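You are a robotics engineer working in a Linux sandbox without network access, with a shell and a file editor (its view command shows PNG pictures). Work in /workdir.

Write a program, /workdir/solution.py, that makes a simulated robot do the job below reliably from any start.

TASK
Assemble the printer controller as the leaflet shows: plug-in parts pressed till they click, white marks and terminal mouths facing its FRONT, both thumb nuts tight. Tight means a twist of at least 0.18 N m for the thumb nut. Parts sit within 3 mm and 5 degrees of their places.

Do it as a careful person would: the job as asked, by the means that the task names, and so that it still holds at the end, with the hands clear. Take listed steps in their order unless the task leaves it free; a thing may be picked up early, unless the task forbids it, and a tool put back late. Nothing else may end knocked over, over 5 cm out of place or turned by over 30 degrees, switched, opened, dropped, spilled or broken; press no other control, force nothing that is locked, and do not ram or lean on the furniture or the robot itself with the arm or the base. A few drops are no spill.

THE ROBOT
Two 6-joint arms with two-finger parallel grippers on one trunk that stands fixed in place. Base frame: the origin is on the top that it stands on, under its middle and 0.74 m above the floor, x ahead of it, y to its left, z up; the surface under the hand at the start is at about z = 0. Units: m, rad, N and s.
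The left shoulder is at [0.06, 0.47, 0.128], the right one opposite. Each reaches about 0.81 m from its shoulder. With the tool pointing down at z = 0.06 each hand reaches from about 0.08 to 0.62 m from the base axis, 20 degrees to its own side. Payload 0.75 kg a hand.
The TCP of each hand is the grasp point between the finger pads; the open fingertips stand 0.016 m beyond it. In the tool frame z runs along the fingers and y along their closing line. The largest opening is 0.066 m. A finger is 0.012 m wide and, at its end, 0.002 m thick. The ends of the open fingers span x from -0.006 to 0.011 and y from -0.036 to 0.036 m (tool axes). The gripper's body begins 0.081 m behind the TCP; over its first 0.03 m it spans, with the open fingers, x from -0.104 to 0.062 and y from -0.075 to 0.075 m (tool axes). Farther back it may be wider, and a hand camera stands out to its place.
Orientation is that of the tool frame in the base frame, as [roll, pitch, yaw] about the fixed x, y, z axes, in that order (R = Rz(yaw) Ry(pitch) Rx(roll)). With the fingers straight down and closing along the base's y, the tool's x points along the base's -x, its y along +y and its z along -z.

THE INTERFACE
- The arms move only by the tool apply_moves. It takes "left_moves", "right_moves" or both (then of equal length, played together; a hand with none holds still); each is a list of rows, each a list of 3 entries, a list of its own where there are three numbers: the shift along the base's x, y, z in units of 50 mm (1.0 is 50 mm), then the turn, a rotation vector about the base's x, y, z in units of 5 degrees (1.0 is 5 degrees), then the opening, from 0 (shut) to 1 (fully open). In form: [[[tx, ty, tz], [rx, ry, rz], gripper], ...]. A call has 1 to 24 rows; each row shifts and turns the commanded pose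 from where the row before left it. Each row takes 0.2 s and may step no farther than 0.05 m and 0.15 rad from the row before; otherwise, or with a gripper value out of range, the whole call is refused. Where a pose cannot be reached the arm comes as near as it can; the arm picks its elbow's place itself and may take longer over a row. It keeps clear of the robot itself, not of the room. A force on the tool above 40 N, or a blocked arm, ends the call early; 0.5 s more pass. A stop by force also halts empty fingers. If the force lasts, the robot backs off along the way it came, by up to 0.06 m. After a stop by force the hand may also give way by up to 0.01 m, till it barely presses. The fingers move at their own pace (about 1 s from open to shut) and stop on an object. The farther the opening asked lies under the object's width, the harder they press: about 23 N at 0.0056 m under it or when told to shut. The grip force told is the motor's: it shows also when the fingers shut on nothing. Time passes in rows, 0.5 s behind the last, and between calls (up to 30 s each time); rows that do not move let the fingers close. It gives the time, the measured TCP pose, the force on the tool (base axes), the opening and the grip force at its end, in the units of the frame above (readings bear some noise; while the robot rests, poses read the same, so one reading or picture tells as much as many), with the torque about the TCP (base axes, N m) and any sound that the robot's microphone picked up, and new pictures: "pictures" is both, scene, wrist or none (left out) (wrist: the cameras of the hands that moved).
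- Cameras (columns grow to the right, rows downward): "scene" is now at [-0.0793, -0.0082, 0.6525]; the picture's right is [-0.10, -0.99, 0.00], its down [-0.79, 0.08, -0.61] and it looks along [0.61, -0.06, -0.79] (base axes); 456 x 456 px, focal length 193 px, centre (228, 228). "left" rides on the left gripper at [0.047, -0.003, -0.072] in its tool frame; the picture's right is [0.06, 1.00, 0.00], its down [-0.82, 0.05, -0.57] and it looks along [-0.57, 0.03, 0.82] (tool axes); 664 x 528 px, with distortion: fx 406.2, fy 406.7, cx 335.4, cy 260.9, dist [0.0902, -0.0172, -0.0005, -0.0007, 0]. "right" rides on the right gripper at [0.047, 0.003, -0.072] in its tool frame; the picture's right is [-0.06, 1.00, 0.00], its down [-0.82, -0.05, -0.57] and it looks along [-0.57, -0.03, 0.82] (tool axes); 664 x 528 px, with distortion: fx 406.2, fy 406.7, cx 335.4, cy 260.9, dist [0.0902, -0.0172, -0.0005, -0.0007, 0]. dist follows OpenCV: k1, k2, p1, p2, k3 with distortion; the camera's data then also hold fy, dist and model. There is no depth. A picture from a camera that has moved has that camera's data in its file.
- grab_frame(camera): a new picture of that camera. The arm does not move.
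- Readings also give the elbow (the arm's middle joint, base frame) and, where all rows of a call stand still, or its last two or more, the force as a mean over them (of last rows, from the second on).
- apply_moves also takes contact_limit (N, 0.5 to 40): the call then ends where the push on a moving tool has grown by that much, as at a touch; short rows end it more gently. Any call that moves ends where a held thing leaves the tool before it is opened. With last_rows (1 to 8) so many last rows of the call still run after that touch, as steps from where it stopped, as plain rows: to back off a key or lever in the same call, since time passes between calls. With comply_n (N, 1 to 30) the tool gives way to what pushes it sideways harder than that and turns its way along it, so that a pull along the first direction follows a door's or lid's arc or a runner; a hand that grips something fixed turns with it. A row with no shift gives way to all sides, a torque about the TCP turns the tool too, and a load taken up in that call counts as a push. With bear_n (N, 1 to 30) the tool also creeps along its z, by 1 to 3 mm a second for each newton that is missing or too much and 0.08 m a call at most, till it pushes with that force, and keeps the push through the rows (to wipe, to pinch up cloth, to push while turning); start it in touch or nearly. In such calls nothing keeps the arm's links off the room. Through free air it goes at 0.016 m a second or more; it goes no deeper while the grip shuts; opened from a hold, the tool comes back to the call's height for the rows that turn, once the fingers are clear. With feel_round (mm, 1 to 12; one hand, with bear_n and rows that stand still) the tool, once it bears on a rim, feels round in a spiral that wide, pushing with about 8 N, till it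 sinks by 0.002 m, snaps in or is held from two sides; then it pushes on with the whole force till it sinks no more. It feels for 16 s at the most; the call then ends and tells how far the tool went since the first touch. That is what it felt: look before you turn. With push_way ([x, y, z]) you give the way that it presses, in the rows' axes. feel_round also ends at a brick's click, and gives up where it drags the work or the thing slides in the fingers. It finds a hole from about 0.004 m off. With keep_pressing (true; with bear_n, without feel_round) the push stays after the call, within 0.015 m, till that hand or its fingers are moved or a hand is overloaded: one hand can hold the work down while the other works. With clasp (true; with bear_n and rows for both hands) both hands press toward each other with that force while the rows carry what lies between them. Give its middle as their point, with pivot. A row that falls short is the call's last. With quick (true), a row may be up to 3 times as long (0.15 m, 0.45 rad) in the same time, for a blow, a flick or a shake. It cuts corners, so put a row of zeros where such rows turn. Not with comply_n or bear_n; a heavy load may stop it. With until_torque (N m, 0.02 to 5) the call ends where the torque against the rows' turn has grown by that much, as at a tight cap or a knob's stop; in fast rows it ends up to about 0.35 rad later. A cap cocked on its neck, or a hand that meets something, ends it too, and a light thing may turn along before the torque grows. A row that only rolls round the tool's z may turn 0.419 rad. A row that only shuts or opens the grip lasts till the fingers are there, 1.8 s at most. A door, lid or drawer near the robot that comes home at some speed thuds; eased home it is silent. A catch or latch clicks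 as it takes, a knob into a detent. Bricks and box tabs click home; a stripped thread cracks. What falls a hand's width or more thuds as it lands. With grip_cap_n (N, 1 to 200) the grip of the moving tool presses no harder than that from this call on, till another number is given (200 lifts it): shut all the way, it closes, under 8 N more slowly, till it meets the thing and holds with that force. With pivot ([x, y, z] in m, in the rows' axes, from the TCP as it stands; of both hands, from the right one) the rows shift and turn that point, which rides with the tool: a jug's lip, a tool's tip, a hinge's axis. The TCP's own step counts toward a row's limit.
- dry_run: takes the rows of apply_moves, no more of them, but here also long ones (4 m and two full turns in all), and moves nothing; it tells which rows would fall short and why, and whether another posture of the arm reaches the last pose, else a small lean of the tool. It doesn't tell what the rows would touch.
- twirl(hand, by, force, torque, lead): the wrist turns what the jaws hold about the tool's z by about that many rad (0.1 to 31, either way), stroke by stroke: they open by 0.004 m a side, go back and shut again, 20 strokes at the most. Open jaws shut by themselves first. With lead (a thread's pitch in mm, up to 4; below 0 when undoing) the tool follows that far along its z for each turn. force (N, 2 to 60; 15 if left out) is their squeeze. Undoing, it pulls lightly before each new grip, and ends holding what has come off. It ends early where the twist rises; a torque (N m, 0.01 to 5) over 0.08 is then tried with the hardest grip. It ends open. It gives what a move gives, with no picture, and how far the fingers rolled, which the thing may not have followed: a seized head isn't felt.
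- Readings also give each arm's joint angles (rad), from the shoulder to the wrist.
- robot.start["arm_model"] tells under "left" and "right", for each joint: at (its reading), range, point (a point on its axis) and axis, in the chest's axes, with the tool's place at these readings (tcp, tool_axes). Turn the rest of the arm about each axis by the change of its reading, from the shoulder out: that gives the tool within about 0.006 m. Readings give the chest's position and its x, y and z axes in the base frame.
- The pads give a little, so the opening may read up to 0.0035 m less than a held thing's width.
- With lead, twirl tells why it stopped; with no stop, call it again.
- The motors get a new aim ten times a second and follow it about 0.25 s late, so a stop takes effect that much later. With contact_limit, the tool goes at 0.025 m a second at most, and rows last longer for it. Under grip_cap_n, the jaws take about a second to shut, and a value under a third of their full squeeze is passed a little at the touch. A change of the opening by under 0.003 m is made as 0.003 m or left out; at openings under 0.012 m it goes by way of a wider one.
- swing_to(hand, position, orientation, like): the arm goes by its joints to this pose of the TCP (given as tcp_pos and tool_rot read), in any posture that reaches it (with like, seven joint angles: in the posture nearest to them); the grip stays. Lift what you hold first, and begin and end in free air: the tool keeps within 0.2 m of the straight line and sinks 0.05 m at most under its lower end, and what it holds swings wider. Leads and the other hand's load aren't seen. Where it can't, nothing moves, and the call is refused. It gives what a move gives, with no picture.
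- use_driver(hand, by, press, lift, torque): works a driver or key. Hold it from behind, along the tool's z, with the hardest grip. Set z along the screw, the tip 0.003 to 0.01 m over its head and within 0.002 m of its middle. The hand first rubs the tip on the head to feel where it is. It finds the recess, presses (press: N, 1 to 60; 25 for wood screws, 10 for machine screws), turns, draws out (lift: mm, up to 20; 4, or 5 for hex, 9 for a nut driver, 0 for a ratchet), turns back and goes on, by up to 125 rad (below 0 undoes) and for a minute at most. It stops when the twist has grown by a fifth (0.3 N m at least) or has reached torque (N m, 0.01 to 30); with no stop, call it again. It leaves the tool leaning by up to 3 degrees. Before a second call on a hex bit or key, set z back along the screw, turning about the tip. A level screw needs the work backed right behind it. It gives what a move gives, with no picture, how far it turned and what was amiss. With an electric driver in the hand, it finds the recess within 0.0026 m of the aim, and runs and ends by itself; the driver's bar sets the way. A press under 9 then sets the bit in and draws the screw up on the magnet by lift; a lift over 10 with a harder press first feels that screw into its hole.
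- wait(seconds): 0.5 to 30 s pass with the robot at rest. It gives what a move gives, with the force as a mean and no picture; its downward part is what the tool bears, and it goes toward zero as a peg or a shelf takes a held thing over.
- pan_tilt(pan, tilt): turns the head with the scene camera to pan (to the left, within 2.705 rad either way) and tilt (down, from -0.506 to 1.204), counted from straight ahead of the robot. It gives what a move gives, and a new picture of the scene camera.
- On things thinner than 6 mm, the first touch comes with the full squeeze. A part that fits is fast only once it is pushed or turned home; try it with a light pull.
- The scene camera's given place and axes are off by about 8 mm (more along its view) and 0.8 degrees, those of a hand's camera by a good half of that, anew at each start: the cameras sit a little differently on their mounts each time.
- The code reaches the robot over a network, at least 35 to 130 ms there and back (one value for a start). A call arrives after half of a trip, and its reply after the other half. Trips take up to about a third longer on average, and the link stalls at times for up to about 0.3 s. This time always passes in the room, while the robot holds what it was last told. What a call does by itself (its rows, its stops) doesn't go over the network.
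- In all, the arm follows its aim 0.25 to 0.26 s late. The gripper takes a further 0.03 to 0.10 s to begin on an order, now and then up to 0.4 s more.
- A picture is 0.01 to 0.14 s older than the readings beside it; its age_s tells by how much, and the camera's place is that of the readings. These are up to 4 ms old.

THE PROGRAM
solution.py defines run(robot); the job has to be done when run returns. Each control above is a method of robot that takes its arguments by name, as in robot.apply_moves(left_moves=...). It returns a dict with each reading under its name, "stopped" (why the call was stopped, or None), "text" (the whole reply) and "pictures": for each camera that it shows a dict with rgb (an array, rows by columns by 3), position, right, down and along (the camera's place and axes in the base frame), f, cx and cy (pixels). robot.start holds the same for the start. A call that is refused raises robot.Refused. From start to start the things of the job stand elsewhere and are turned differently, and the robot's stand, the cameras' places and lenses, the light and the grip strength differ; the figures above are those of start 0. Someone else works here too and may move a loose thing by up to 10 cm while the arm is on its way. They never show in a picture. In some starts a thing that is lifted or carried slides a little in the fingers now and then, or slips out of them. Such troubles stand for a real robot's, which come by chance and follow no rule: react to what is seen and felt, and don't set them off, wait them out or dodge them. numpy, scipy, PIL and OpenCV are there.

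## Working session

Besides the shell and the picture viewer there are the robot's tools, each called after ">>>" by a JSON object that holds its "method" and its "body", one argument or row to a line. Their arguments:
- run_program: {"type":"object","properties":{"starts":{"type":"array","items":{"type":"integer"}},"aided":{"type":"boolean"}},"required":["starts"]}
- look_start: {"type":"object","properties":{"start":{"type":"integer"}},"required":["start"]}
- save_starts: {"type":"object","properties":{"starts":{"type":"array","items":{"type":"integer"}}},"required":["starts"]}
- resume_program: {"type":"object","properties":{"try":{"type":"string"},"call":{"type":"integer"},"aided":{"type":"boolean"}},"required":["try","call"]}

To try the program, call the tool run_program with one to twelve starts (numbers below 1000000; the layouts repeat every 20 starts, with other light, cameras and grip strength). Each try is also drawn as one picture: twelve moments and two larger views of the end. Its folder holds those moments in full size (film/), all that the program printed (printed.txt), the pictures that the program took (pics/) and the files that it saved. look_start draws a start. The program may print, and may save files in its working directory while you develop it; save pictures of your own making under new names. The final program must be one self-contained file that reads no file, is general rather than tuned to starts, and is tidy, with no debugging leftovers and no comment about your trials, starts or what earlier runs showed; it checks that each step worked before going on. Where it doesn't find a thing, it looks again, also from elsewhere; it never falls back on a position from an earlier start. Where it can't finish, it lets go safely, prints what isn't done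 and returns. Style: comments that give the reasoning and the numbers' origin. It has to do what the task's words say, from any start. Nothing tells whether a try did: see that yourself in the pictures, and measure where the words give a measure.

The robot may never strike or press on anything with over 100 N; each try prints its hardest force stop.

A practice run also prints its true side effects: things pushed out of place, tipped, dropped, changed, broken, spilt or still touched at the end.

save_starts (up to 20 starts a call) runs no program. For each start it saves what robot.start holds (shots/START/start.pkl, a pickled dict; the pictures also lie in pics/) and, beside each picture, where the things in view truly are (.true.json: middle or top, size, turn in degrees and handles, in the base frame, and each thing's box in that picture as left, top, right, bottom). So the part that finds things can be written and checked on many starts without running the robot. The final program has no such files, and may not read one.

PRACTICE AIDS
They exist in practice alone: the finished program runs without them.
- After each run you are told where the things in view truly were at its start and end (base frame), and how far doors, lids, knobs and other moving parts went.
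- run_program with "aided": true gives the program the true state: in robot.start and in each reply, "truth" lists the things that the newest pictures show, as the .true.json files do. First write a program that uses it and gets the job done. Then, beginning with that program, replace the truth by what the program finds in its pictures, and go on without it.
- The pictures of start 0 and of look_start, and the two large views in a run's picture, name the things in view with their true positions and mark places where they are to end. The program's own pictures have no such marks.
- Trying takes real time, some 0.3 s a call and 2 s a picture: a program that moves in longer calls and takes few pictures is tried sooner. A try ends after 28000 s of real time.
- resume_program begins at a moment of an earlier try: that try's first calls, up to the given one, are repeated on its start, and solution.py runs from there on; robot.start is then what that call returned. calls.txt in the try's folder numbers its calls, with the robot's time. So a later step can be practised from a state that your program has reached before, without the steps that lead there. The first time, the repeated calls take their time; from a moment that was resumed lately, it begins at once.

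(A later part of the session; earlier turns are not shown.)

```bash
cd /workdir; cat src/m_job.py
```

```text
# -------------------------------------------------------------------- job

class Seat:
    """A part's place: x, y and z in mm from the middle of the board's top.

    entry is how far above that the part first meets the socket's rim or the stud's end.
    """

    def __init__(self, kind, x, y, z, entry):
        self.kind, self.on_board, self.entry = kind, pose(p=np.array([x, y, z]) * MM), entry * MM


BOARD_ON_CHASSIS = pose(p=.016 * Z)
# In the leaflet's order. Within its step 4 the red fuse goes first: the blue one would be in the leaning hand's way.
SEATS = ([Seat(MAIN_BOARD, 0, 0, 0, 52)] + [Seat(DRIVER, *socket, 1.5, 5.5) for socket in DRIVER_SOCKETS]
         + [Seat(RED_FUSE, *RED_SOCKET, 1.5, 6), Seat(BLUE_FUSE, *BLUE_SOCKET, 1.5, 6), Seat(MODULE, *MODULE_SOCKET, 1.5, 5.5)]
         + [Seat(TERMINAL, *socket, .8, 6.7) for socket in TERMINAL_SOCKETS]
         + [Seat(PILLAR, *stud, 0, 50) for stud in STUDS] + [Seat(FAN_BRIDGE, 0, 40, 34, 16)]
         + [Seat(NUT, *stud, 38, 12) for stud in STUDS])
LARGE = {MAIN_BOARD: "board", FAN_BRIDGE: "bridge"}
CATCH = 3 * MM      # a plug sinks freely into its socket till it is this far from home
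TWIST = .25         # N m as read: the 0.18 asked for, 0.04 of the joint's friction and some to spare
STROKE = 2.8        # rad to either side, of the last joint's 3.05


class Job(Bench):
    """The assembly, seat by seat. Each move begins with a fresh look, so any of them can simply be done again."""

    def __init__(self, robot):
        super().__init__(robot)
        self.done, self.racks = [], {}
        self.move = None        # the move whose part is in the fingers
        self.focus = None       # the kind and the place last worked on: where to look after a mishap
        # Of the seat now being filled:
        self.offered = False    # whether a part may be in it
        self.presses = 0        # full presses on its plug
        self.tight = False      # whether its nut has borne the full twist
        self.handled = []       # places where its parts were put down or gave trouble, and what that counts

    @property
    def snapped(self):
        return any(arm.snaps for arm in self.arms.values())

    # ---- seeing

    def place_of(self, seat):
        """Sockets are where the board has come to lie; the studs belong to the chassis."""
        board = self.mounted[0][1] if seat.kind in PLUGS else BOARD_ON_CHASSIS
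        return self.places["chassis"] @ board @ seat.on_board

    def sight_seat(self, seat, shots):
        """The seat's pose as these pictures have it, which takes in the small errors of the arm that took them.

        The board has some play in the chassis, so only the one that bears the seat is fitted.
        """
        chassis, whole = self.places["chassis"], self.solid_of("chassis")
        leeway = (.005, .005, .001, .003, .003, .03)
        fit = Fit(whole, shots, chassis, (12, 8, 5, 3), leeway)
        trace("chassis", T=fit.T, T0=chassis, agreed=fit.agreed, count=fit.count)  #dev
        if fit.count < 150:     # hidden by what the hand holds
            return self.place_of(seat)
        if fit.agreed < .35:
            raise Trouble("the chassis is not where it was")
        things = [CHASSIS] + [moved(kind.pieces, T) for kind, T in self.mounted]
        solid = Solid(things.pop(int(seat.kind in PLUGS)), 1.2, sum(things, []))
        fine = Fit(solid, shots, fit.T, (4, 3, 2), (.001, .001, .0004, .002, .002, .005))
        trace("chassis", T=fine.T, T0=fit.T, agreed=fine.agreed, count=fine.count)  #dev
        self.places["chassis"] = flat(*fit.T[:2, 3], KIT_TOP, yaw_of(fit.T))
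        return (fine.T if fine.count > 100 and fine.agreed > .5 else fit.T) @ inv(self.places["chassis"]) @ self.place_of(seat)

    def choose(self, kind):
        """A loose part of this kind, freshly seen from near by; best the one last handled."""
        if kind in LARGE:
            return Part(kind, self.find_again(LARGE[kind]))
        searches = self.searches(kind)
        for _ in range(60):
            known = [part for part in self.parts if part.kind is kind]
            if known:
                part = max(known, key=lambda part: part.agreed + part.worth / 2 - part.tilt / 4 + self.urgency(part))
                part = self.inspect(part.middle, kind)
                if part:
                    return part
            elif next(searches, False) is False:
                break
        raise Hopeless(f"no {kind.name} is to be found")

    def urgency(self, part):
        """A part that lies on the board goes first, then one that was just put down; one that gave trouble goes last."""
        on_board = (abs(app(inv(self.places["chassis"]), part.middle)[:2]) < [.1, .066]).all()
        return 4 * on_board + sum(worth for point, worth in self.handled if norm(point - part.middle) < .02)

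    def see_held(self):
        """Look how the part sits in the fingers; returns the picture without the part's pixels."""
        move = self.move
        arm, shot = move.arm, move.arm.look()
        if arm.width < move.width - 4 * MM:
            raise Trouble(f"the {move.kind.name} has slipped")
        if not move.compare(shot):
            raise Trouble(f"it is unclear how the {move.kind.name} sits in the fingers")
        shot.hide(move.kind.pieces, inv(arm.mount) @ move.held)
        arm.load = app(move.held, move.kind.skin)
        return shot

    # ---- taking and putting

    def backed_off(self, move, tool, by):
        """The tool pose drawn back along the fingers till their ends are this far short of the part."""
        points = app(move.held, move.kind.skin)
        return tool @ pose(p=(points[norm(points[:, :2]) < .025, 2].min() - TIP[2] - by) * Z)

    def grip(self, part, move):
        """Go to the part, look once more, since it may have been moved meanwhile, and close on it."""
        arm, kind = move.arm, move.kind
        self.make_way_for(arm)
        arm.set_opening(move.width + 2 * move.gap)
        arm.travel(self.room(), arm.joints_for(self.backed_off(move, move.start @ move.grasp, .02)))
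        fit = Fit(kind.solid, [arm.look()], move.start, (6, 4, 3, 2), (.0007, .02))
        trace("before", T=fit.T, T0=move.start, agreed=fit.agreed, count=fit.count)  #dev
        if fit.agreed < .35:
            raise Trouble(f"the {kind.name} is not where it was")
        tool = fit.T @ move.grasp
        near = self.backed_off(move, tool, .004)
        arm.slide_to(near, .006)
        arm.settle(near, up=3 * MM)
        for T in blend(near, tool, [.6, 1]):
            arm.slide_to(T, .004)
        arm.settle(tool, side=1.2 * MM, tries=5)
        arm.opening = 0
        shot = arm.look()
        miss = gap_between(inv(arm.tool) @ fit.T, move.held, TIP) * [1, 0, 1, 0, 1, 0]
        trace("gripped", width=arm.width, due=move.width, slip=miss)  #dev
        if not move.fits_fingers or norm(miss[:3]) > 5 * MM:
            self.let_go(move, move.gap)
            raise Trouble(f"the fingers missed the {kind.name}")
        move.held = nudge(move.held, miss, TIP)
        move.memorise(shot)
        arm.load, self.move = app(move.held, kind.skin), move
        self.parts = [other for other in self.parts if other is not part]
        self.absent = LARGE.get(kind)

    def let_go(self, move, gap):
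        arm = move.arm
        arm.push(0)
        arm.set_opening(max(move.width, arm.width) + 2 * gap)
        arm.load, self.move = np.zeros((0, 3)), None
        arm.slide_to(self.backed_off(move, arm.tool, .006), .005)

    def best_end(self, ends, extra=0):
        """Of these poses of the part, the one that suits the hand best as it now holds it; None if none will do."""
        move = self.move
        tools = ends @ inv(move.held)
        cost = (hand_cost(self.room(), tools, np.full(len(ends), move.width + 2 * RELEASE_GAP)) + reach_cost(move.arm, tools)
                + extra - .3 * (norm(gap_between(ends, move.end, move.end[:3, 3])[:, 3:]) < .1))
        return cost.argmin() if np.isfinite(cost.min()) else None

    def somewhere(self):
        """Where to put the held part down if it can't go where it was meant to."""
        move = self.move
        if move.kind in LARGE:
            ends = self.racks[LARGE[move.kind]] @ move.kind.alike
            return ends[self.best_end(ends) or 0]
        rests = [(release, 1 - tipping + tilt) for rest, tipping in move.kind.rests for release, tilt in move.kind.releases(rest, tipping)]
        rests.append((move.kind.on_floor((move.arm.tool @ move.held)[:3, :3]), 3))
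        rests.append((move.kind.on_floor(DOWN @ move.held[:3, :3]), 4))
        places = [flat(*spot, yaw) for spot in self.spots() for yaw in np.arange(12) * 30 * DEG]
        ends = np.array([place @ rest for place in places for rest, _ in rests])
        k = self.best_end(ends, np.tile([cost for _, cost in rests], len(places)))
        return move.start if k is None else ends[k]

    def set_down(self, end, watching=True):
        move = self.move
        arm = move.arm
        arm.travel(self.room(), arm.joints_for(shifted(end, .025 * Z) @ inv(move.held)))
        if watching:
            self.see_held()
            # Where a slide has brought the fingers too near the floor, the part may drop a little.
            ends = shifted(end, np.arange(4)[:, None] * MM * Z)
            k = self.best_end(ends, np.arange(4))
            if k is None:
                raise Trouble(f"the {move.kind.name} has turned in the fingers")
            end = ends[k]
        tool = end @ inv(move.held)
        arm.slide_to(shifted(tool, .006 * Z), .005)
        arm.settle(shifted(tool, .005 * Z), side=2 * MM, up=2 * MM)
        arm.slide_to(shifted(tool, -MM * Z), .002)
        arm.settle(shifted(tool, -.5 * MM * Z), side=2 * MM, tries=3)
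        self.let_go(move, GAPS[0])
        self.leave(move.kind, end)
        self.handled.append((app(end, move.kind.middle), 2))
        arm.withdraw(self.room())

    def leave(self, kind, T):
        """Note that a part now lies loose about here."""
        self.focus = kind, app(T, kind.middle)
        if kind in LARGE:
            self.places[LARGE[kind]], self.absent = T, None
        else:
            self.parts.append(Part(kind, T))

    # ---- seating

    def line_up(self, seat):
        """Bring the part just over its seat, looking at both on the way down; returns the part's pose when seated."""
        move, place = self.move, self.place_of(seat)
        arm, turn = move.arm, None
        # The first look is from above the studs' ends, in case the chassis has been moved.
        for height in (max(.056 - seat.on_board[2, 3], seat.entry + .012), seat.entry + .004, seat.entry + .004):
            held, k = move.held, self.best_end(shifted(place, 2 * MM * Z) @ move.kind.turns)
            if k is None:
                raise Trouble(f"the {move.kind.name} cannot be seated as it is held")
            first, turn, move.end = turn is None, move.kind.turns[k], place @ move.kind.turns[k]
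            tools = shifted(move.end, np.linspace(height, seat.entry + .004, 8)[:, None] * Z) @ inv(held)
            tool = tools[arm.usable(arm.joints_for(tools), -.1).argmax()]
            if norm(tool[:3, 3] - arm.tool[:3, 3]) > .005 or first:
                arm.travel(self.room(), arm.joints_for(tool))
            if not first:
                arm.settle(tool, held[:3, 3], up=1.5 * MM)
            seen = self.sight_seat(seat, [self.see_held()])
            shift, place = norm(seen[:3, 3] - place[:3, 3]), seen
            if not first and move.held is held and shift < 2 * MM:
                break
        return place @ turn

    def enter(self, seat):
        """Lower the part into its socket or onto its stud; whether it went in."""
        move = self.move
        arm, move.end = move.arm, self.line_up(seat)
        tool = shifted(move.end, (seat.entry + .002) * Z) @ inv(move.held)
        arm.settle(tool, app(move.held @ inv(move.end), move.foot), side=.4 * MM, tries=10)
        self.note("hover")  #dev
        self.offered = True
        arm.slide_to(shifted(tool, -.006 * Z), .002)
        self.note("lowered")  #dev
        if seat.kind is NUT:
            arm.slide_to(shifted(tool, -.009 * Z), .002)
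            arm.push(2)
            self.note("borne")  #dev
            return move.offset[2] < seat.entry - 3 * MM
        # On the rim it would stay at the entry, but for the hand's give of about 0.1 mm a newton.
        inside = seat.entry - (1.7 * MM if seat.kind in PLUGS else 3.5 * MM)
        for options in ({"rows": 6}, {"feel_round": 2.5}):
            if move.offset[2] > inside - MM:
                arm.bear(5, **options)
                self.note("borne")  #dev
            if move.offset[2] < inside or arm.snaps:
                # Beside its socket it would sink, too, and deeper.
                return arm.snaps or norm(move.offset[:2]) < 4.5 * MM and move.offset[2] > -MM
        return False

    def note(self, what):  #dev
        move = self.move; C = pose(self.places["chassis"][:3, :3], move.end[:3, 3])  #dev
        trace("state", what=what, T=inv(C) @ move.arm.tool @ move.held @ inv(move.end) @ C, text=move.arm.reply["text"], stopped=move.arm.reply["stopped"])  #dev

    def turned_about_foot(self, turn):
        return nudge(self.move.arm.tool, np.r_[0, 0, 0, turn], self.move.foot + self.move.offset)

    def press(self):
        """Press a plug till it snaps home; at most 25 N are needed, and the robot stops at 40 N.

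        One that is cocked jams, so it is rocked in small steps to take it through the upright.
        """
        move = self.move
        arm = move.arm
        if arm.snaps or angle(arm.tool[:3, 2], -Z) > PRESSING_LEAN + 3 * DEG:
            return
        self.presses += 1
        arm.bear(28, rows=12)
        self.note("pressed")  #dev
        for step in (0, 3, 3, 3, -9, -3, -3, -3, 9):
            if not arm.snaps and -2 * CATCH < move.offset[2] < CATCH + MM:
                arm.bear(28, rows=5 if step else 12, to=self.turned_about_foot(step * DEG * arm.tool[:3, 1]))
                self.note("rocked")  #dev
        arm.ease()

    def insert(self, seat):
        move = self.move
        arm, kind = move.arm, move.kind
        for _ in range(3):
            if self.enter(seat):
                if kind in LARGE:
                    self.see_held()     # with only one hole on its stud it would have turned in the fingers
                move.docked = True
                if kind in PLUGS:
                    self.press()
                if kind not in PLUGS or arm.snaps or move.offset[2] < CATCH + 2 * MM:
                    break
            move.docked = False
            arm.withdraw(self.room())
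        else:
            raise Trouble(f"the {kind.name} does not go in")
        if kind is NUT:
            self.screw_down()
        elif kind not in PLUGS:
            # The board has still to pass the chassis's rim, 2.5 mm above its seat.
            over = shifted(move.end, 4.5 * MM * Z) @ inv(move.held)
            arm.slide_to(over, .004)
            arm.settle(over, move.held[:3, 3], side=.5 * MM, tries=4)
            self.note("over")  #dev
            arm.bear(4, rows=6)
            self.note("down")  #dev

    def stays_on_nut(self, since):
        """Fingers that slip round a nut soon wander off it."""
        arm = self.move.arm
        return arm.width > self.move.width - 3.5 * MM and norm((arm.tool - since)[:2, 3]) < 4 * MM

    def tighten(self):
        """Go on in small steps and read the twist after each, as with a torque wrench; whether it was reached."""
        arm = self.move.arm
        start, twists = arm.tool, []
        while len(twists) < 14 and arm.q[5] < STROKE + .15 and self.stays_on_nut(start):
            arm.roll(.04)
            twists.append(arm.twist)
            trace("twist", twist=arm.twist, q=arm.q[5], lag=arm.slack[5], width=arm.width, off=(arm.tool - start)[:3, 3])  #dev
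            # Single readings scatter by 0.03 N m.
            if len(twists) > 2 and np.mean(twists[-3:]) > TWIST:
                return True
        return False

    def screw_down(self):
        """Turn the nut, stroke by stroke, till it bears the twist. It takes about six turns.

        The last joint alone does it, nearly a turn a stroke: the robot's own twirl lets the soft arm wander off the nut.
        """
        move = self.move
        arm, axis, turned = move.arm, move.end[:3, 3].copy(), 0
        for _ in range(14):
            if turned < 2 * np.pi:      # till the thread has surely taken
                arm.push(2)
            grips = [arm.tool]
            while arm.q[5] < STROKE - .1:
                before = arm.q[5]
                snug = arm.roll(min(STROKE - before, .7), .14, until_torque=.16)
                turned += arm.q[5] - before
                if not self.stays_on_nut(grips[-1]):
                    break
                grips.append(arm.tool)
                if snug:
                    self.tight = self.tighten()
                    if self.tight:
                        return
                    break
            # The soft arm yields to the shut fingers, so each grip tells where the nut lies along its closing line.
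            across = np.array(grips)[:, :2, 1]
            misses = np.sum(across * (np.array(grips)[:, :2, 3] - axis[:2]), 1)
            axis[:2] += np.linalg.solve(across.T @ across + .5 * np.eye(2), across.T @ misses)
            trace("stroke", turned=turned, axis=axis - move.end[:3, 3], grips=len(grips), misses=misses)  #dev
            arm.set_opening(move.width + .01)
            for back in (-STROKE - arm.q[5], 0):
                # The fingers' ends stay 7 mm above the bridge, level with the knob's lower part.
                level = turn_onto(arm.tool[:3, 2], -Z) @ arm.tool[:3, :3]
                tool = pose(level, axis + (TIP[2] + .007) * Z - (not back) * level @ NUT_AXIS)
                if not back or norm((tool - arm.tool)[:2, 3]) > 2.5 * MM or arm.tool[2, 3] < tool[2, 3] - 3 * MM:
                    arm.settle(tool, side=.8 * MM, up=2 * MM, tries=5)
                if back:
                    arm.roll(back)
            arm.set_opening(0)
            self.note("regripped")  #dev
            if not move.fits_fingers:
                raise Trouble("the fingers missed the thumb nut")

    # ---- checking

    def sight_in_seat(self, seat):
        """The part that is in the seat or stands in its mouth, and the seat's pose as the same pictures have it."""
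        kind, nominal = seat.kind, self.place_of(seat)
        self.parts = [part for part in self.parts if norm(part.middle - app(nominal, kind.middle)) > .012]
        leans = pose(rot(grid(*[np.arange(-2, 3) * 7 * DEG] * 2, [0])))
        tries = [shifted(lean, CATCH * .7 * Z) for lean in leans[::1 if kind in FUSES else 12]] if kind in PLUGS else []
        tries += [pose(p=lift * Z) for lift in (0, CATCH, seat.entry)]
        shots = []
        for _ in range(2):
            shots = self.close_shots(app(nominal, kind.middle), 2, .2 if kind in LARGE else .14, shots,
                                     [(kind.pieces, shifted(nominal, CATCH * Z))])
            clear = [copy.copy(shot) for shot in shots]
            for shot in clear:
                shot.hide(kind.pieces, inv(shot.T) @ nominal, 5)
            place = self.sight_seat(seat, clear)
            fit = max((Fit(kind.solid, shots, place @ T, (6, 4, 3, 2), (.001, .001, .002, .07, .07, .04), place[:3, 3]) for T in tries),
                      key=lambda fit: fit.merit)
            part = Part(kind, fit.T, agreed=fit.agreed)
            # An empty socket of the part's colour also fits its edges, but lacks the colour above the rim.
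            colour = np.mean([e.merit(kind, fit.T[None, :3, :3], part.middle[None]) for e in self.evidence(shots)]) if kind in PLUGS else 0
            trace("result", T=inv(place) @ fit.T, agreed=fit.agreed, off=app(inv(place), part.middle) - kind.middle, colour=colour)  #dev
            if fit.agreed > .47 and colour > -5:
                return part, place
            if colour < -20:
                break
        return None, place

    def check(self, seat):
        """Look at the seat. If its part is home, note that; if it only stands there, return it to be taken again."""
        kind, (part, place) = seat.kind, self.sight_in_seat(seat)
        if part is None:
            self.offered, self.absent = False, None
            raise Trouble(f"the {kind.name} is not in its seat")
        off, lean = app(inv(place), part.middle) - kind.middle, kind.apart(part.T, place)
        # The pictures are good to about 2 mm in height and 5 degrees; a plug's snap is the surer sign.
        if kind in PLUGS:
            home = self.snapped and off[2] < CATCH and lean < 12 * DEG or self.presses > 3 and off[2] < MM and lean < 4 * DEG
        else:
            home = off[2] < 2 * MM and lean < 4 * DEG and (kind is not NUT or self.tight)
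        if not home or norm(off[:2]) > 2.5 * MM:
            if kind in LARGE:
                self.leave(kind, part.T)
            else:
                self.parts.append(part)
            return part
        T = inv(place) @ flat(*part.T[:2, 3], place[2, 3], yaw_of(part.T)) if kind in LARGE else np.eye(4)
        self.mounted.append((kind, inv(self.places["chassis"]) @ self.place_of(seat) @ T))
        self.places.pop(LARGE.get(kind), None)
        self.absent = None
        self.done.append(seat)

    # ---- the steps

    def stands_in(self, part, seat):
        place = self.place_of(seat)
        off = app(inv(place), part.middle) - part.kind.middle
        return norm(off[:2]) < 4 * MM and off[2] < seat.entry - .5 * MM and part.kind.apart(part.T, place) < 25 * DEG

    def advance(self, seat, part, doubt):
        """Make one move of this part toward its seat."""
        kind = seat.kind
        self.focus, started = (kind, part.middle), kind in PLUGS + [NUT] and self.stands_in(part, seat)
        move = plan_move(list(self.arms.values()), self.room([part, LARGE.get(kind)]), part, self.place_of(seat),
                         [] if started else self.spots(), doubt)
        if move is None:
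            raise Trouble(f"there is no way to take the {kind.name}")
        trace("move", name=kind.name, cost=move.cost, side=move.arm.side, start=move.start, end=move.end, grasp=move.grasp, final=move.final, gap=move.gap, width=move.width, tilt=part.tilt)  #dev
        arm = move.arm
        self.offered = move.docked = started
        if not started:
            self.left.snaps = self.right.snaps = 0
        self.grip(part, move)
        if not started:
            arm.slide_to(shifted(arm.tool, .02 * Z), .005)
            arm.withdraw(self.room())
            self.see_held()
            if not move.final:
                return self.set_down(move.end)
            self.insert(seat)
        elif kind is NUT:
            self.screw_down()
        else:
            arm.slide_to(self.turned_about_foot(rotvec(turn_onto((arm.tool @ move.held)[:3, 2], Z))), .002)
            self.note("righted")  #dev
            self.press()
        self.leave_seat()

    def leave_seat(self):
        move = self.move
        self.let_go(move, RELEASE_GAP)
        self.focus = move.kind, app(move.end, move.kind.middle)
        move.arm.withdraw(Room([(move.kind.pieces, shifted(move.end, CATCH * Z))], self.room()))

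    def get_clear(self):
        """Take the hands up, with what they hold unless it has gone or is in its seat."""
        move = self.move
        if move and move.docked:
            self.leave_seat()
        elif move and move.arm.width < min(move.width - 4 * MM, 2 * MM) + MM:
            move.arm.load, self.move = np.zeros((0, 3)), None
            self.leave(move.kind, flat(*(move.arm.tool @ move.held)[:2, 3], move.start[2, 3], yaw_of(move.arm.tool @ move.held)))
        for arm in self.arms.values():
            arm.withdraw(self.room())

    def put_away(self):
        self.offered = False
        self.make_way_for(self.move.arm)
        self.move.compare(self.move.arm.look())
        self.set_down(self.somewhere(), False)

    def recover(self):
        """After a mishap: get clear, empty the hand, and look again at all that may have changed."""
        self.get_clear()
        self.find_again("chassis")
        if self.move:
            self.put_away()
        elif self.focus and self.focus[0] not in LARGE and not self.offered:
            self.handled.append((self.focus[1], -.5))
            self.look_round(self.focus[1])

    def fill(self, seat):
        self.offered, self.presses, self.tight, self.handled = False, 0, False, []
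        troubled = False
        for attempt in range(20):
            try:
                if troubled:
                    self.recover()
                    troubled = False
                part = self.check(seat) if self.offered else None
                if seat in self.done:
                    return
                # Three moves are the most that a part usually needs.
                self.advance(seat, part or self.choose(seat.kind), .3 * max(attempt - 2, 0))
            except (Trouble, self.robot.Refused) as trouble:
                print(f"{seat.kind.name}: {trouble}")
                trace("trouble", text=str(trouble))  #dev
                troubled = True
        raise Hopeless(f"the {seat.kind.name} could not be seated")

    def prepare(self):
        for _ in range(3):
            try:
                self.look_over()
                shots = self.calibrate()
                self.find_again("chassis")
                self.racks = dict(self.places)
                return self.survey(*self.USUAL, shots=[shot for shot in shots if shot.arm is self.right])
            except (Trouble, self.robot.Refused) as trouble:
                print(f"looking round: {trouble}")
                trace("trouble", text=str(trouble))  #dev
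        raise Hopeless("the kit could not be made out")

    def finish(self):
        """Leave the hands empty and clear."""
        for _ in range(3):
            try:
                self.get_clear()
                if self.move:
                    self.put_away()
                for arm in self.arms.values():
                    self.park(arm)
                return
            except (Trouble, self.robot.Refused) as trouble:
                print(f"clearing the hands: {trouble}")


def run(robot):
    job = Job(robot)
    try:
        job.prepare()
        for seat in SEATS:
            job.fill(seat)
    except Hopeless as reason:
        print(f"Given up: {reason}.")
    finally:
        if job.leaflet is not None:
            job.finish()
        missing = [seat.kind.name for seat in SEATS if seat not in job.done]
        print("Not done: " + ", ".join(missing) if missing else "The controller is assembled.")
```

```bash
cd /workdir; cat src/g_room.py src/h_arm.py
```

```text
# -------------------------------------------------------------- obstacles

def skin(pieces, step):
    """Points (m) about step mm apart along the pieces' edges and over their faces."""
    points = []
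    for lo, hi, _, _ in pieces:
        for share in np.linspace(0, 1, int(norm(hi - lo).max() / step) + 2):
            ring = lo + share * (hi - lo)
            rings = [ring]
            if share in (0, 1):
                middle = ring.mean(0)
                rings = [middle + s * (ring - middle)
                         for s in np.linspace(1, 0, int(np.ptp(ring, axis=0)[:2].min() / 2 / step) + 1, endpoint=False)]
            for ring in rings:
                for a, b in zip(ring, np.roll(ring, -1, 0)):
                    points.append(np.linspace(a, b, int(norm(b - a) / step) + 1, endpoint=False))
    return np.vstack(points) * MM


FINGER_SKIN = np.vstack([
    skin([loft(finger_section(0, 0), finger_section(16, 0), DARK)], 3),
    skin([loft(finger_section(-30, 0), finger_section(-3, 0), DARK)], 6),
    skin([loft(outline(-30, 28, 5, 30, -62), outline(-19, 27, 4, 28, -33), DARK)], 9)])
# The slide, the camera, the block opposite it and the wrist.
PALM_SKIN = skin([block(-3.5, 0, 63, 150, -95, -62, DARK), block(45, 0, 34, 30, -92, -68, DARK),
                  block(-76, 0, 82, 52, -135, -88, DARK), rod(0, 0, 84, -235, -95, DARK, sides=8)], 18)


def hand_skin(width):
    finger = FINGER_SKIN + [0, width / 2, 0]
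    return np.vstack([finger, finger * [1, -1, 1], PALM_SKIN])


# The head's pole and the arms' feet and first links, with the room that the robot insists on round them.
ROBOT = [rod(0, 0, 140, 0, 700, DARK)] + [
    piece for y in (-470, 470) for piece in (rod(60, y, 245, 0, 25, DARK), rod(60, y, 215, 0, 190, DARK))]


class Room:
    """A map of how high things stand, in cells of 1 mm, to keep the hands clear of them."""
    CORNER, SHAPE = np.array([-.2, -.7]), (1050, 1400)
    MARGINS = (1, 2, 4, 8, 16, 32)      # mm

    def __init__(self, things, base=None):
        self.heights = np.zeros(self.SHAPE, np.float32) if base is None else base.heights.copy()
        self.grown = {}
        for pieces, T in things:
            for lo, hi, _, _ in pieces:
                lo, hi = app(T, lo * MM), app(T, hi * MM)
                # A long slanting piece is drawn in slices, lest all of it count as high as its top.
                slices = np.linspace(0, 1, int(norm((hi - lo).mean(0)[:2]) / .004) + 2)
                for a, b in zip(slices, slices[1:]):
                    self.draw(np.vstack([lo + a * (hi - lo), lo + b * (hi - lo)]))

    def draw(self, corners):
        cells = (corners[:, :2] - self.CORNER) / MM
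        first = np.maximum(cells.min(0).astype(int), 0)
        last = np.maximum(cells.max(0).astype(int) + 2, 0)
        patch = self.heights[first[0]:last[0], first[1]:last[1]]
        if patch.size:
            mask = np.zeros(patch.shape, np.uint8)
            cv2.fillConvexPoly(mask, cv2.convexHull(np.int32(np.round(cells - first)[:, ::-1])), 1)
            np.maximum(patch, mask * np.float32(corners[:, 2].max()), out=patch)

    def height(self, points, margin=0):
        """The highest top within margin mm of each point."""
        if margin not in self.grown:
            shape = cv2.MORPH_ELLIPSE if margin < 10 else cv2.MORPH_RECT
            self.grown[margin] = cv2.dilate(self.heights, cv2.getStructuringElement(shape, (2 * margin + 1,) * 2))
        cells = np.clip((points[..., :2] - self.CORNER) / MM + .5, 0, np.array(self.SHAPE) - 1).astype(int)
        return self.grown[margin][cells[..., 0], cells[..., 1]]

    def clear(self, points, margin, above=None):
        """Whether all points of each set keep margin mm beside things and above mm over them."""
        return (points[..., 2] - self.height(points, margin)).min(-1) >= (margin if above is None else above) * MM

    def in_sight(self, eyes, points):
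        """Whether nothing stands between each eye and each point, the last 15 mm left out."""
        way = unit(eyes[:, None] - points)
        steps = np.array([.015, .022, .03, .04, .05, .065, .08, .1])[:, None]
        line = points[:, None] + way[:, :, None] * steps
        return (line[..., 2] > self.height(line)).all(-1)


# ------------------------------------------------------------------- arms

class Trouble(Exception):
    """A step did not work; it may be tried again."""


class Hopeless(Exception):
    """A step did not work in any of the ways tried."""


def read_pose(reply, side):
    return pose(Rotation.from_euler("xyz", reply[side + "_tool_rot"]).as_matrix(), reply[side + "_tcp_pos"])


def read_joints(reply, side):
    """The joint angles that fit both the angles read (to 0.5 mrad) and the pose read (0.07 mm, 0.8 mrad)."""
    mirror = [-1, 1, 1, -1, 1, -1] if side == "left" else 1
    q, T = np.delete(reply[side + "_joint angles"], 2) * mirror, read_pose(reply, side)
    trust = np.repeat([.5 / .07, .5 / .8], 3)
    J, now = jacobian(side, q) * trust[:, None], fk(side, q)
    return q + np.linalg.solve(J.T @ J + np.eye(6), J.T @ (gap_between(T, now, now[:3, 3]) * trust))


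def within_limits(q, spare):
    return ((q > Q_LOW + spare) & (q < Q_HIGH - spare)).all(-1)


class Arm(Kinematics):
    """One arm, moved joint by joint.

    Each joint is a spring with friction: it stays where it is until its command
    leads it by more than its band. So the commands run one band ahead of the
    wanted path, and slack tracks how far each command now leads its joint.
    """
    OPEN = .066
    STIFFNESS = .6      # N for each mm that the command lies below the hand
    LOW = .05           # a travelling hand stays above any small part, seen or not

    def __init__(self, robot, side):
        super().__init__(side, inv(read_pose(robot.start, side)) @ given_pose(robot.start["pictures"][side]))
        self.robot, self.slack = robot, np.zeros(6)
        self.opening, self.load, self.snaps = self.OPEN, np.zeros((0, 3)), 0
        self.barred = np.full((1, 5), 9.)      # postures that the robot would not go to
        self.note(robot.start)
        # A hand that hangs straight down but for its sag was told to.
        self.aimed = DOWN if norm(rotvec(read_pose(robot.start, side)[:3, :3] @ DOWN.T)) < 2 * DEG else None

    def note(self, reply):
        self.reply, self.q = reply, read_joints(reply, self.side)
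        self.width = reply[self.side + "_grip_width"]
        self.snaps += any(line.startswith("heard") and ("snap" in line or "click" in line) for line in reply["text"].splitlines())
        return reply

    @property
    def tool(self):
        return self.tool_at(self.q)

    @property
    def twist(self):
        """The torque against a clockwise roll of the tool, as seen from behind it."""
        return -read_pose(self.reply, self.side)[:3, 2] @ self.reply[self.side + "_ft_torque"]

    def from_barred(self, q):
        return norm(q[..., None, :5] - self.barred).min(-1)

    def usable(self, q, spare=0.):
        return within_limits(q, spare) & (self.from_barred(q) > .15)

    def skin(self):
        """Points on the hand and on what it holds, in the tool frame."""
        return np.vstack([hand_skin(max(self.width, self.opening)), self.load])

    def reach_out(self, q):
        return norm((fk(self.side, q)[..., :3, 3] - SHOULDER[self.side])[..., :2])

    def against_sag(self, q):
        """The command under which the arm, free of friction, hangs at these angles."""
        return q - np.multiply.outer(self.reach_out(q), [0, .04, 0, 0, 0, 0]) - [0, 0, .009, 0, 0, 0]

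    def send(self, aims, rest=0, **options):
        """Command these joint angles, one a row; rest rows stand still after them. Returns why it stopped, if it did.

        Rows are steps from the robot's last command. Its orientation is known
        exactly, as the sum of all rows: a roll about any other axis would wobble.
        """
        orders = self.against_sag(np.vstack([self.q + self.slack, aims]))
        T = fk(self.side, orders[0])
        if self.aimed is not None:
            orders += ik(self.side, pose(self.aimed, T[:3, 3] + HAND * (self.aimed[:, 2] - T[:3, 2]))) - orders[0]
        poses = [fk(self.side, orders[0])]
        for T in fk(self.side, orders[1:]):
            gap = gap_between(T, poses[-1], poses[-1][:3, 3])
            only_roll = norm(gap[:3]) < 1e-6 and angle(T[:3, 2], poses[-1][:3, 2]) < 1e-6
            parts = int(max(norm(gap[:3]) / .048, norm(gap[3:]) / (.4 if only_roll else .145))) + 1
            poses += list(blend(poses[-1], T, np.arange(1, parts + 1) / parts))
        poses += poses[-1:] * rest
        rows = [[((B[:3, 3] - A[:3, 3]) / .05).tolist(), (rotvec(B[:3, :3] @ A[:3, :3].T) / (5 * DEG)).tolist(),
                 float(self.opening / self.OPEN)] for A, B in zip(poses, poses[1:])]
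        for call in np.array_split(np.arange(len(rows)), (len(rows) - 1) // 24 + 1):
            reply = self.note(self.robot.apply_moves(**{self.side + "_moves": [rows[k] for k in call]}, **options))
            trace("send", side=self.side, aim=aims[-1], q=self.q, reply=reply["text"], stopped=reply["stopped"])  #dev
            if reply["stopped"] or "out of reach" in reply["text"]:
                # The robot now commands the pose that it has got to.
                self.aimed, self.slack = None, self.q - self.against_sag(self.q)
                return reply["stopped"] or "out of reach"
        self.aimed, self.slack = poses[-1][:3, :3], aims[-1] - self.q
        return None

    @property
    def band(self):
        """As measured with slow ramps; the shoulder's grows with the load on it."""
        return np.array([1.8, 20 * self.reach_out(self.q), 4.5, 1.2, 1.5, 2.5]) * .9e-3

    def follow(self, path, rest=1):
        """Go along a path of joint angles through free air."""
        aims, lead, before, last = [], self.slack, self.q, self.q
        for q in path:
            # Full lead is given to a joint that is to move by more than its jitter.
            moving = ramp(abs(q - last), .0004, .0016)
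            lead = lead + moving * (np.sign(q - last) * self.band - lead)
            last = np.where(moving > 0, q, last)
            aims.append(q + lead)
        stop = self.send(aims, rest)
        if stop == "out of reach":
            self.barred = np.vstack([self.barred, path[min(norm(path - self.q).argmin() + 1, len(path) - 1)][:5]])
        if stop:
            raise Trouble(f"the {self.side} arm was stopped: {stop}")
        # A joint that has just slid lies at the edge of its band, whatever was reckoned.
        slid = abs(self.q - before)
        self.slack += (lead - self.slack) * (.5 * ramp(slid, .001, .003) + .3 * ramp(slid, .01, .05))
        self.slack = np.clip(self.slack, -self.band, self.band)

    def line_to(self, T, pace=.012):
        """Joint angles along the straight way to a tool pose, pace m to a row and slowing at the end."""
        gap = gap_between(T, self.tool, self.tool[:3, 3])
        rows = int(max(norm(gap[:3]) / pace, norm(gap[3:]) / (8 * pace)) * 1.3) + 1
        return self.joints_for(blend(self.tool, T, np.sin(np.arange(1, rows + 1) / rows * np.pi / 2)))

    def slide_to(self, T, pace=.012, rest=1):
        self.follow(self.line_to(T, pace), rest)

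    def settle(self, T, point=.012 * Z, side=.8 * MM, up=1.2 * MM, tries=8):
        """Correct the joints until a point of the tool is where T has it, within so much sideways and up or down."""
        trust = .003 / np.array([.1 * MM, .1 * MM, .4 * MM, .005, .005, .005])
        owed = np.zeros(6)      # asked of the joints, but not done
        for _ in range(tries):
            gap = gap_between(T, self.tool, app(self.tool, point))
            trace("settle", miss=gap, t=self.reply["clock"])  #dev
            if norm(gap[:2]) < side and abs(gap[2]) < up and norm(gap[3:]) < DEG:
                return
            J = jacobian(self.side, self.q + self.errors[:6], point)
            # Friction accounts for 8 mm at most. Beyond that the hand leans on something, and must ease off.
            if norm(J[:3] @ owed) > .008:
                trace("blocked", owed=J[:3] @ owed, gap=gap)  #dev
                self.slack = self.slack + owed
                return self.push(0)
            J = J * trust[:, None]
            goal = self.q + .6 * np.linalg.solve(J.T @ J + np.eye(6), J.T @ (gap * trust))
            self.follow(goal[None])
            owed += goal - self.q

    def bear(self, force, rows=5, to=None, **options):
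        """Press straight down with this force, if need be while moving to another tool pose."""
        step = 0 if to is None else self.joints_for(to) - self.q
        self.send([self.q + self.slack + step] * rows, bear_n=force, push_way=[0, 0, -1], **options)
        self.slack = self.lead_down(force)

    def ease(self):
        """End a hard press. Friction now holds the hand down, so the commands hardly lead it."""
        self.bear(2)
        self.slack *= .4

    def lead_down(self, force):
        """By how much the commands lead the joints when the hand presses down with this force."""
        down = self.joints_for(shifted(self.tool, -MM * Z)) - self.q
        return np.clip(down / .0005, -1, 1) * self.band + down * force / self.STIFFNESS

    def push(self, force):
        """Press down lightly, or with no force cease to; unlike with bear, the command stays known."""
        self.send([self.q + (force > 0) * self.lead_down(force)], 1)

    def roll(self, by, pace=.35, **options):
        """Turn the last joint alone, pace rad to a row; whether that was stopped."""
        turns = np.linspace(0, by, int(abs(by) / pace) + 2)[1:]
        return self.send(self.q + self.slack + turns[:, None] * np.eye(6)[5], 1, **options)

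    def withdraw(self, room):
        """Rise till the hand, were it open, and its load have room all round."""
        tools = shifted(self.tool, np.arange(0, .12, .008)[:, None] * Z)
        tools = tools[:1 + np.cumprod(within_limits(self.joints_for(tools[1:]), -.25)).sum()]
        points = app(tools, np.vstack([hand_skin(self.OPEN), self.skin()]))
        enough = room.clear(points, 8, 10) & (points[..., 2].min(1) > self.LOW)
        if not enough[0] and len(tools) > 1:
            self.slide_to(tools[enough.argmax() or -1], .008)

    def set_opening(self, opening):
        self.opening = min(opening, self.OPEN)
        self.send([self.q + self.slack])

    def look(self):
        self.send([self.q + self.slack], pictures="wrist")
        return Shot(self, self.reply["pictures"][self.side], self.q, self.width)

    def route(self, room, goal, margin):
        """A clear path to these joint angles: the straight one, else arched over things, else bent at random."""
        skin, rng = self.skin(), np.random.default_rng(0)
        ends = self.tool_at(np.array([self.q, goal]))
        low, high = (pick([self.q, goal, limit], 0) for pick, limit in ((np.min, Q_LOW), (np.max, Q_HIGH)))
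        arch = np.array([0, -1, 0, 0, 1, 0])
        detours = [size * arch for size in (0, .08, .16, .25, .4)] + [
            size * (rng.normal(size=6) * [.6, .5, .7, .3, .5, 1] + .5 * arch) for size in np.linspace(.2, 1, 150)]

        def path(detour, count):
            t = np.linspace(0, 1, count + 1)[1:, None]
            t = np.clip(t - np.sin(2 * np.pi * t) / (4 * np.pi), 0, 1)      # gentle start and stop
            across = np.clip((t - .5) * (1 + .4 * detour.any()) + .5, 0, 1)
            return np.clip(self.q + across * (goal - self.q) + np.minimum(1, 2.5 * np.sin(np.pi * t)) * detour, low, high)

        for detour in detours:
            way = np.vstack([ends[:1], self.tool_at(path(detour, 24))])
            turn = norm(rotvec(way[1:, :3, :3] @ inv(way[:-1])[:, :3, :3])).sum()
            rows = int(max(norm(np.diff(way[:, :3, 3], axis=0)).sum() / .03, turn / .11)) + 3
            if self.from_barred(path(detour, 3 * rows)).min() < min(.15, .95 * self.from_barred(self.q)):
                continue
            tools = self.tool_at(path(detour, 3 * rows))
            # Close to either end the hand may be as near to things as it is there.
            points, away = app(tools, skin), norm(tools[:, None, :3, 3] - ends[:, :3, 3])
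            floor = np.minimum(self.LOW, (app(ends, skin)[..., 2].min(1) + away / 2 - .002).min(1))
            allowed = np.clip(2 ** np.floor(np.log2(away.min(1) / MM / 2 + 1)), 1, margin).astype(int)
            if (points[..., 2].min(1) > floor).all() and all(
                    room.clear(points[allowed == m], m, m - .7).all() for m in np.unique(allowed)[::-1].tolist()):
                return path(detour, rows)
        return self.route(room, goal, margin // 2) if margin > 4 else None

    def travel(self, room, goal, margin=16):
        """Go to these joint angles; where the robot balks at a posture on the way, by another route."""
        for left in (2, 1, 0):
            path, known = self.route(room, goal, margin), len(self.barred)
            if path is None:
                raise Trouble(f"no clear way for the {self.side} arm")
            try:
                return self.follow(path)
            except Trouble:
                trace("balked", q=self.q, goal=goal, text=self.reply["text"])  #dev
                if len(self.barred) == known or not left or not self.usable(goal, -.1):
                    raise

    def look_from(self, room, postures, margin):
        """Pictures from these postures, the nearest first; those that cannot be got to are left out."""
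        postures, shots = list(postures), []
        while postures:
            try:
                self.travel(room, postures.pop(self.effort(np.array(postures)).argmin()), margin)
                shots.append(self.look())
            except Trouble as trouble:
                print(f"a look is left out: {trouble}")
        return shots

    def viewpoints(self, room, targets, distance, margin=16, seed=0):
        """Reachable, clear joint angles that show each target beyond the fingertips, and their cameras."""
        rng, n = np.random.default_rng(seed), len(targets)
        R = (about(Z, rng.uniform(-np.pi, np.pi, n)) @ about(X, rng.uniform(-20, 20, n) * DEG)
             @ about(Y, rng.uniform(-15, 35, n) * DEG) @ DOWN)
        ahead = app(self.mount, distance * unit(np.array([0, -.25, 1])))
        q = self.joints_for(pose(R, targets - R @ ahead))
        q = q[self.usable(q, .05)]
        points = app(self.tool_at(q), hand_skin(self.OPEN)[::3])
        q = q[room.clear(points, margin, 1.5 * margin) & (points[..., 2].min(1) > self.LOW)]
        return q, self.camera_at(q)

    def effort(self, q):
        return abs((q - self.q) * [1.5, 1.5, 1, .7, .7, .5]).max(-1)
```

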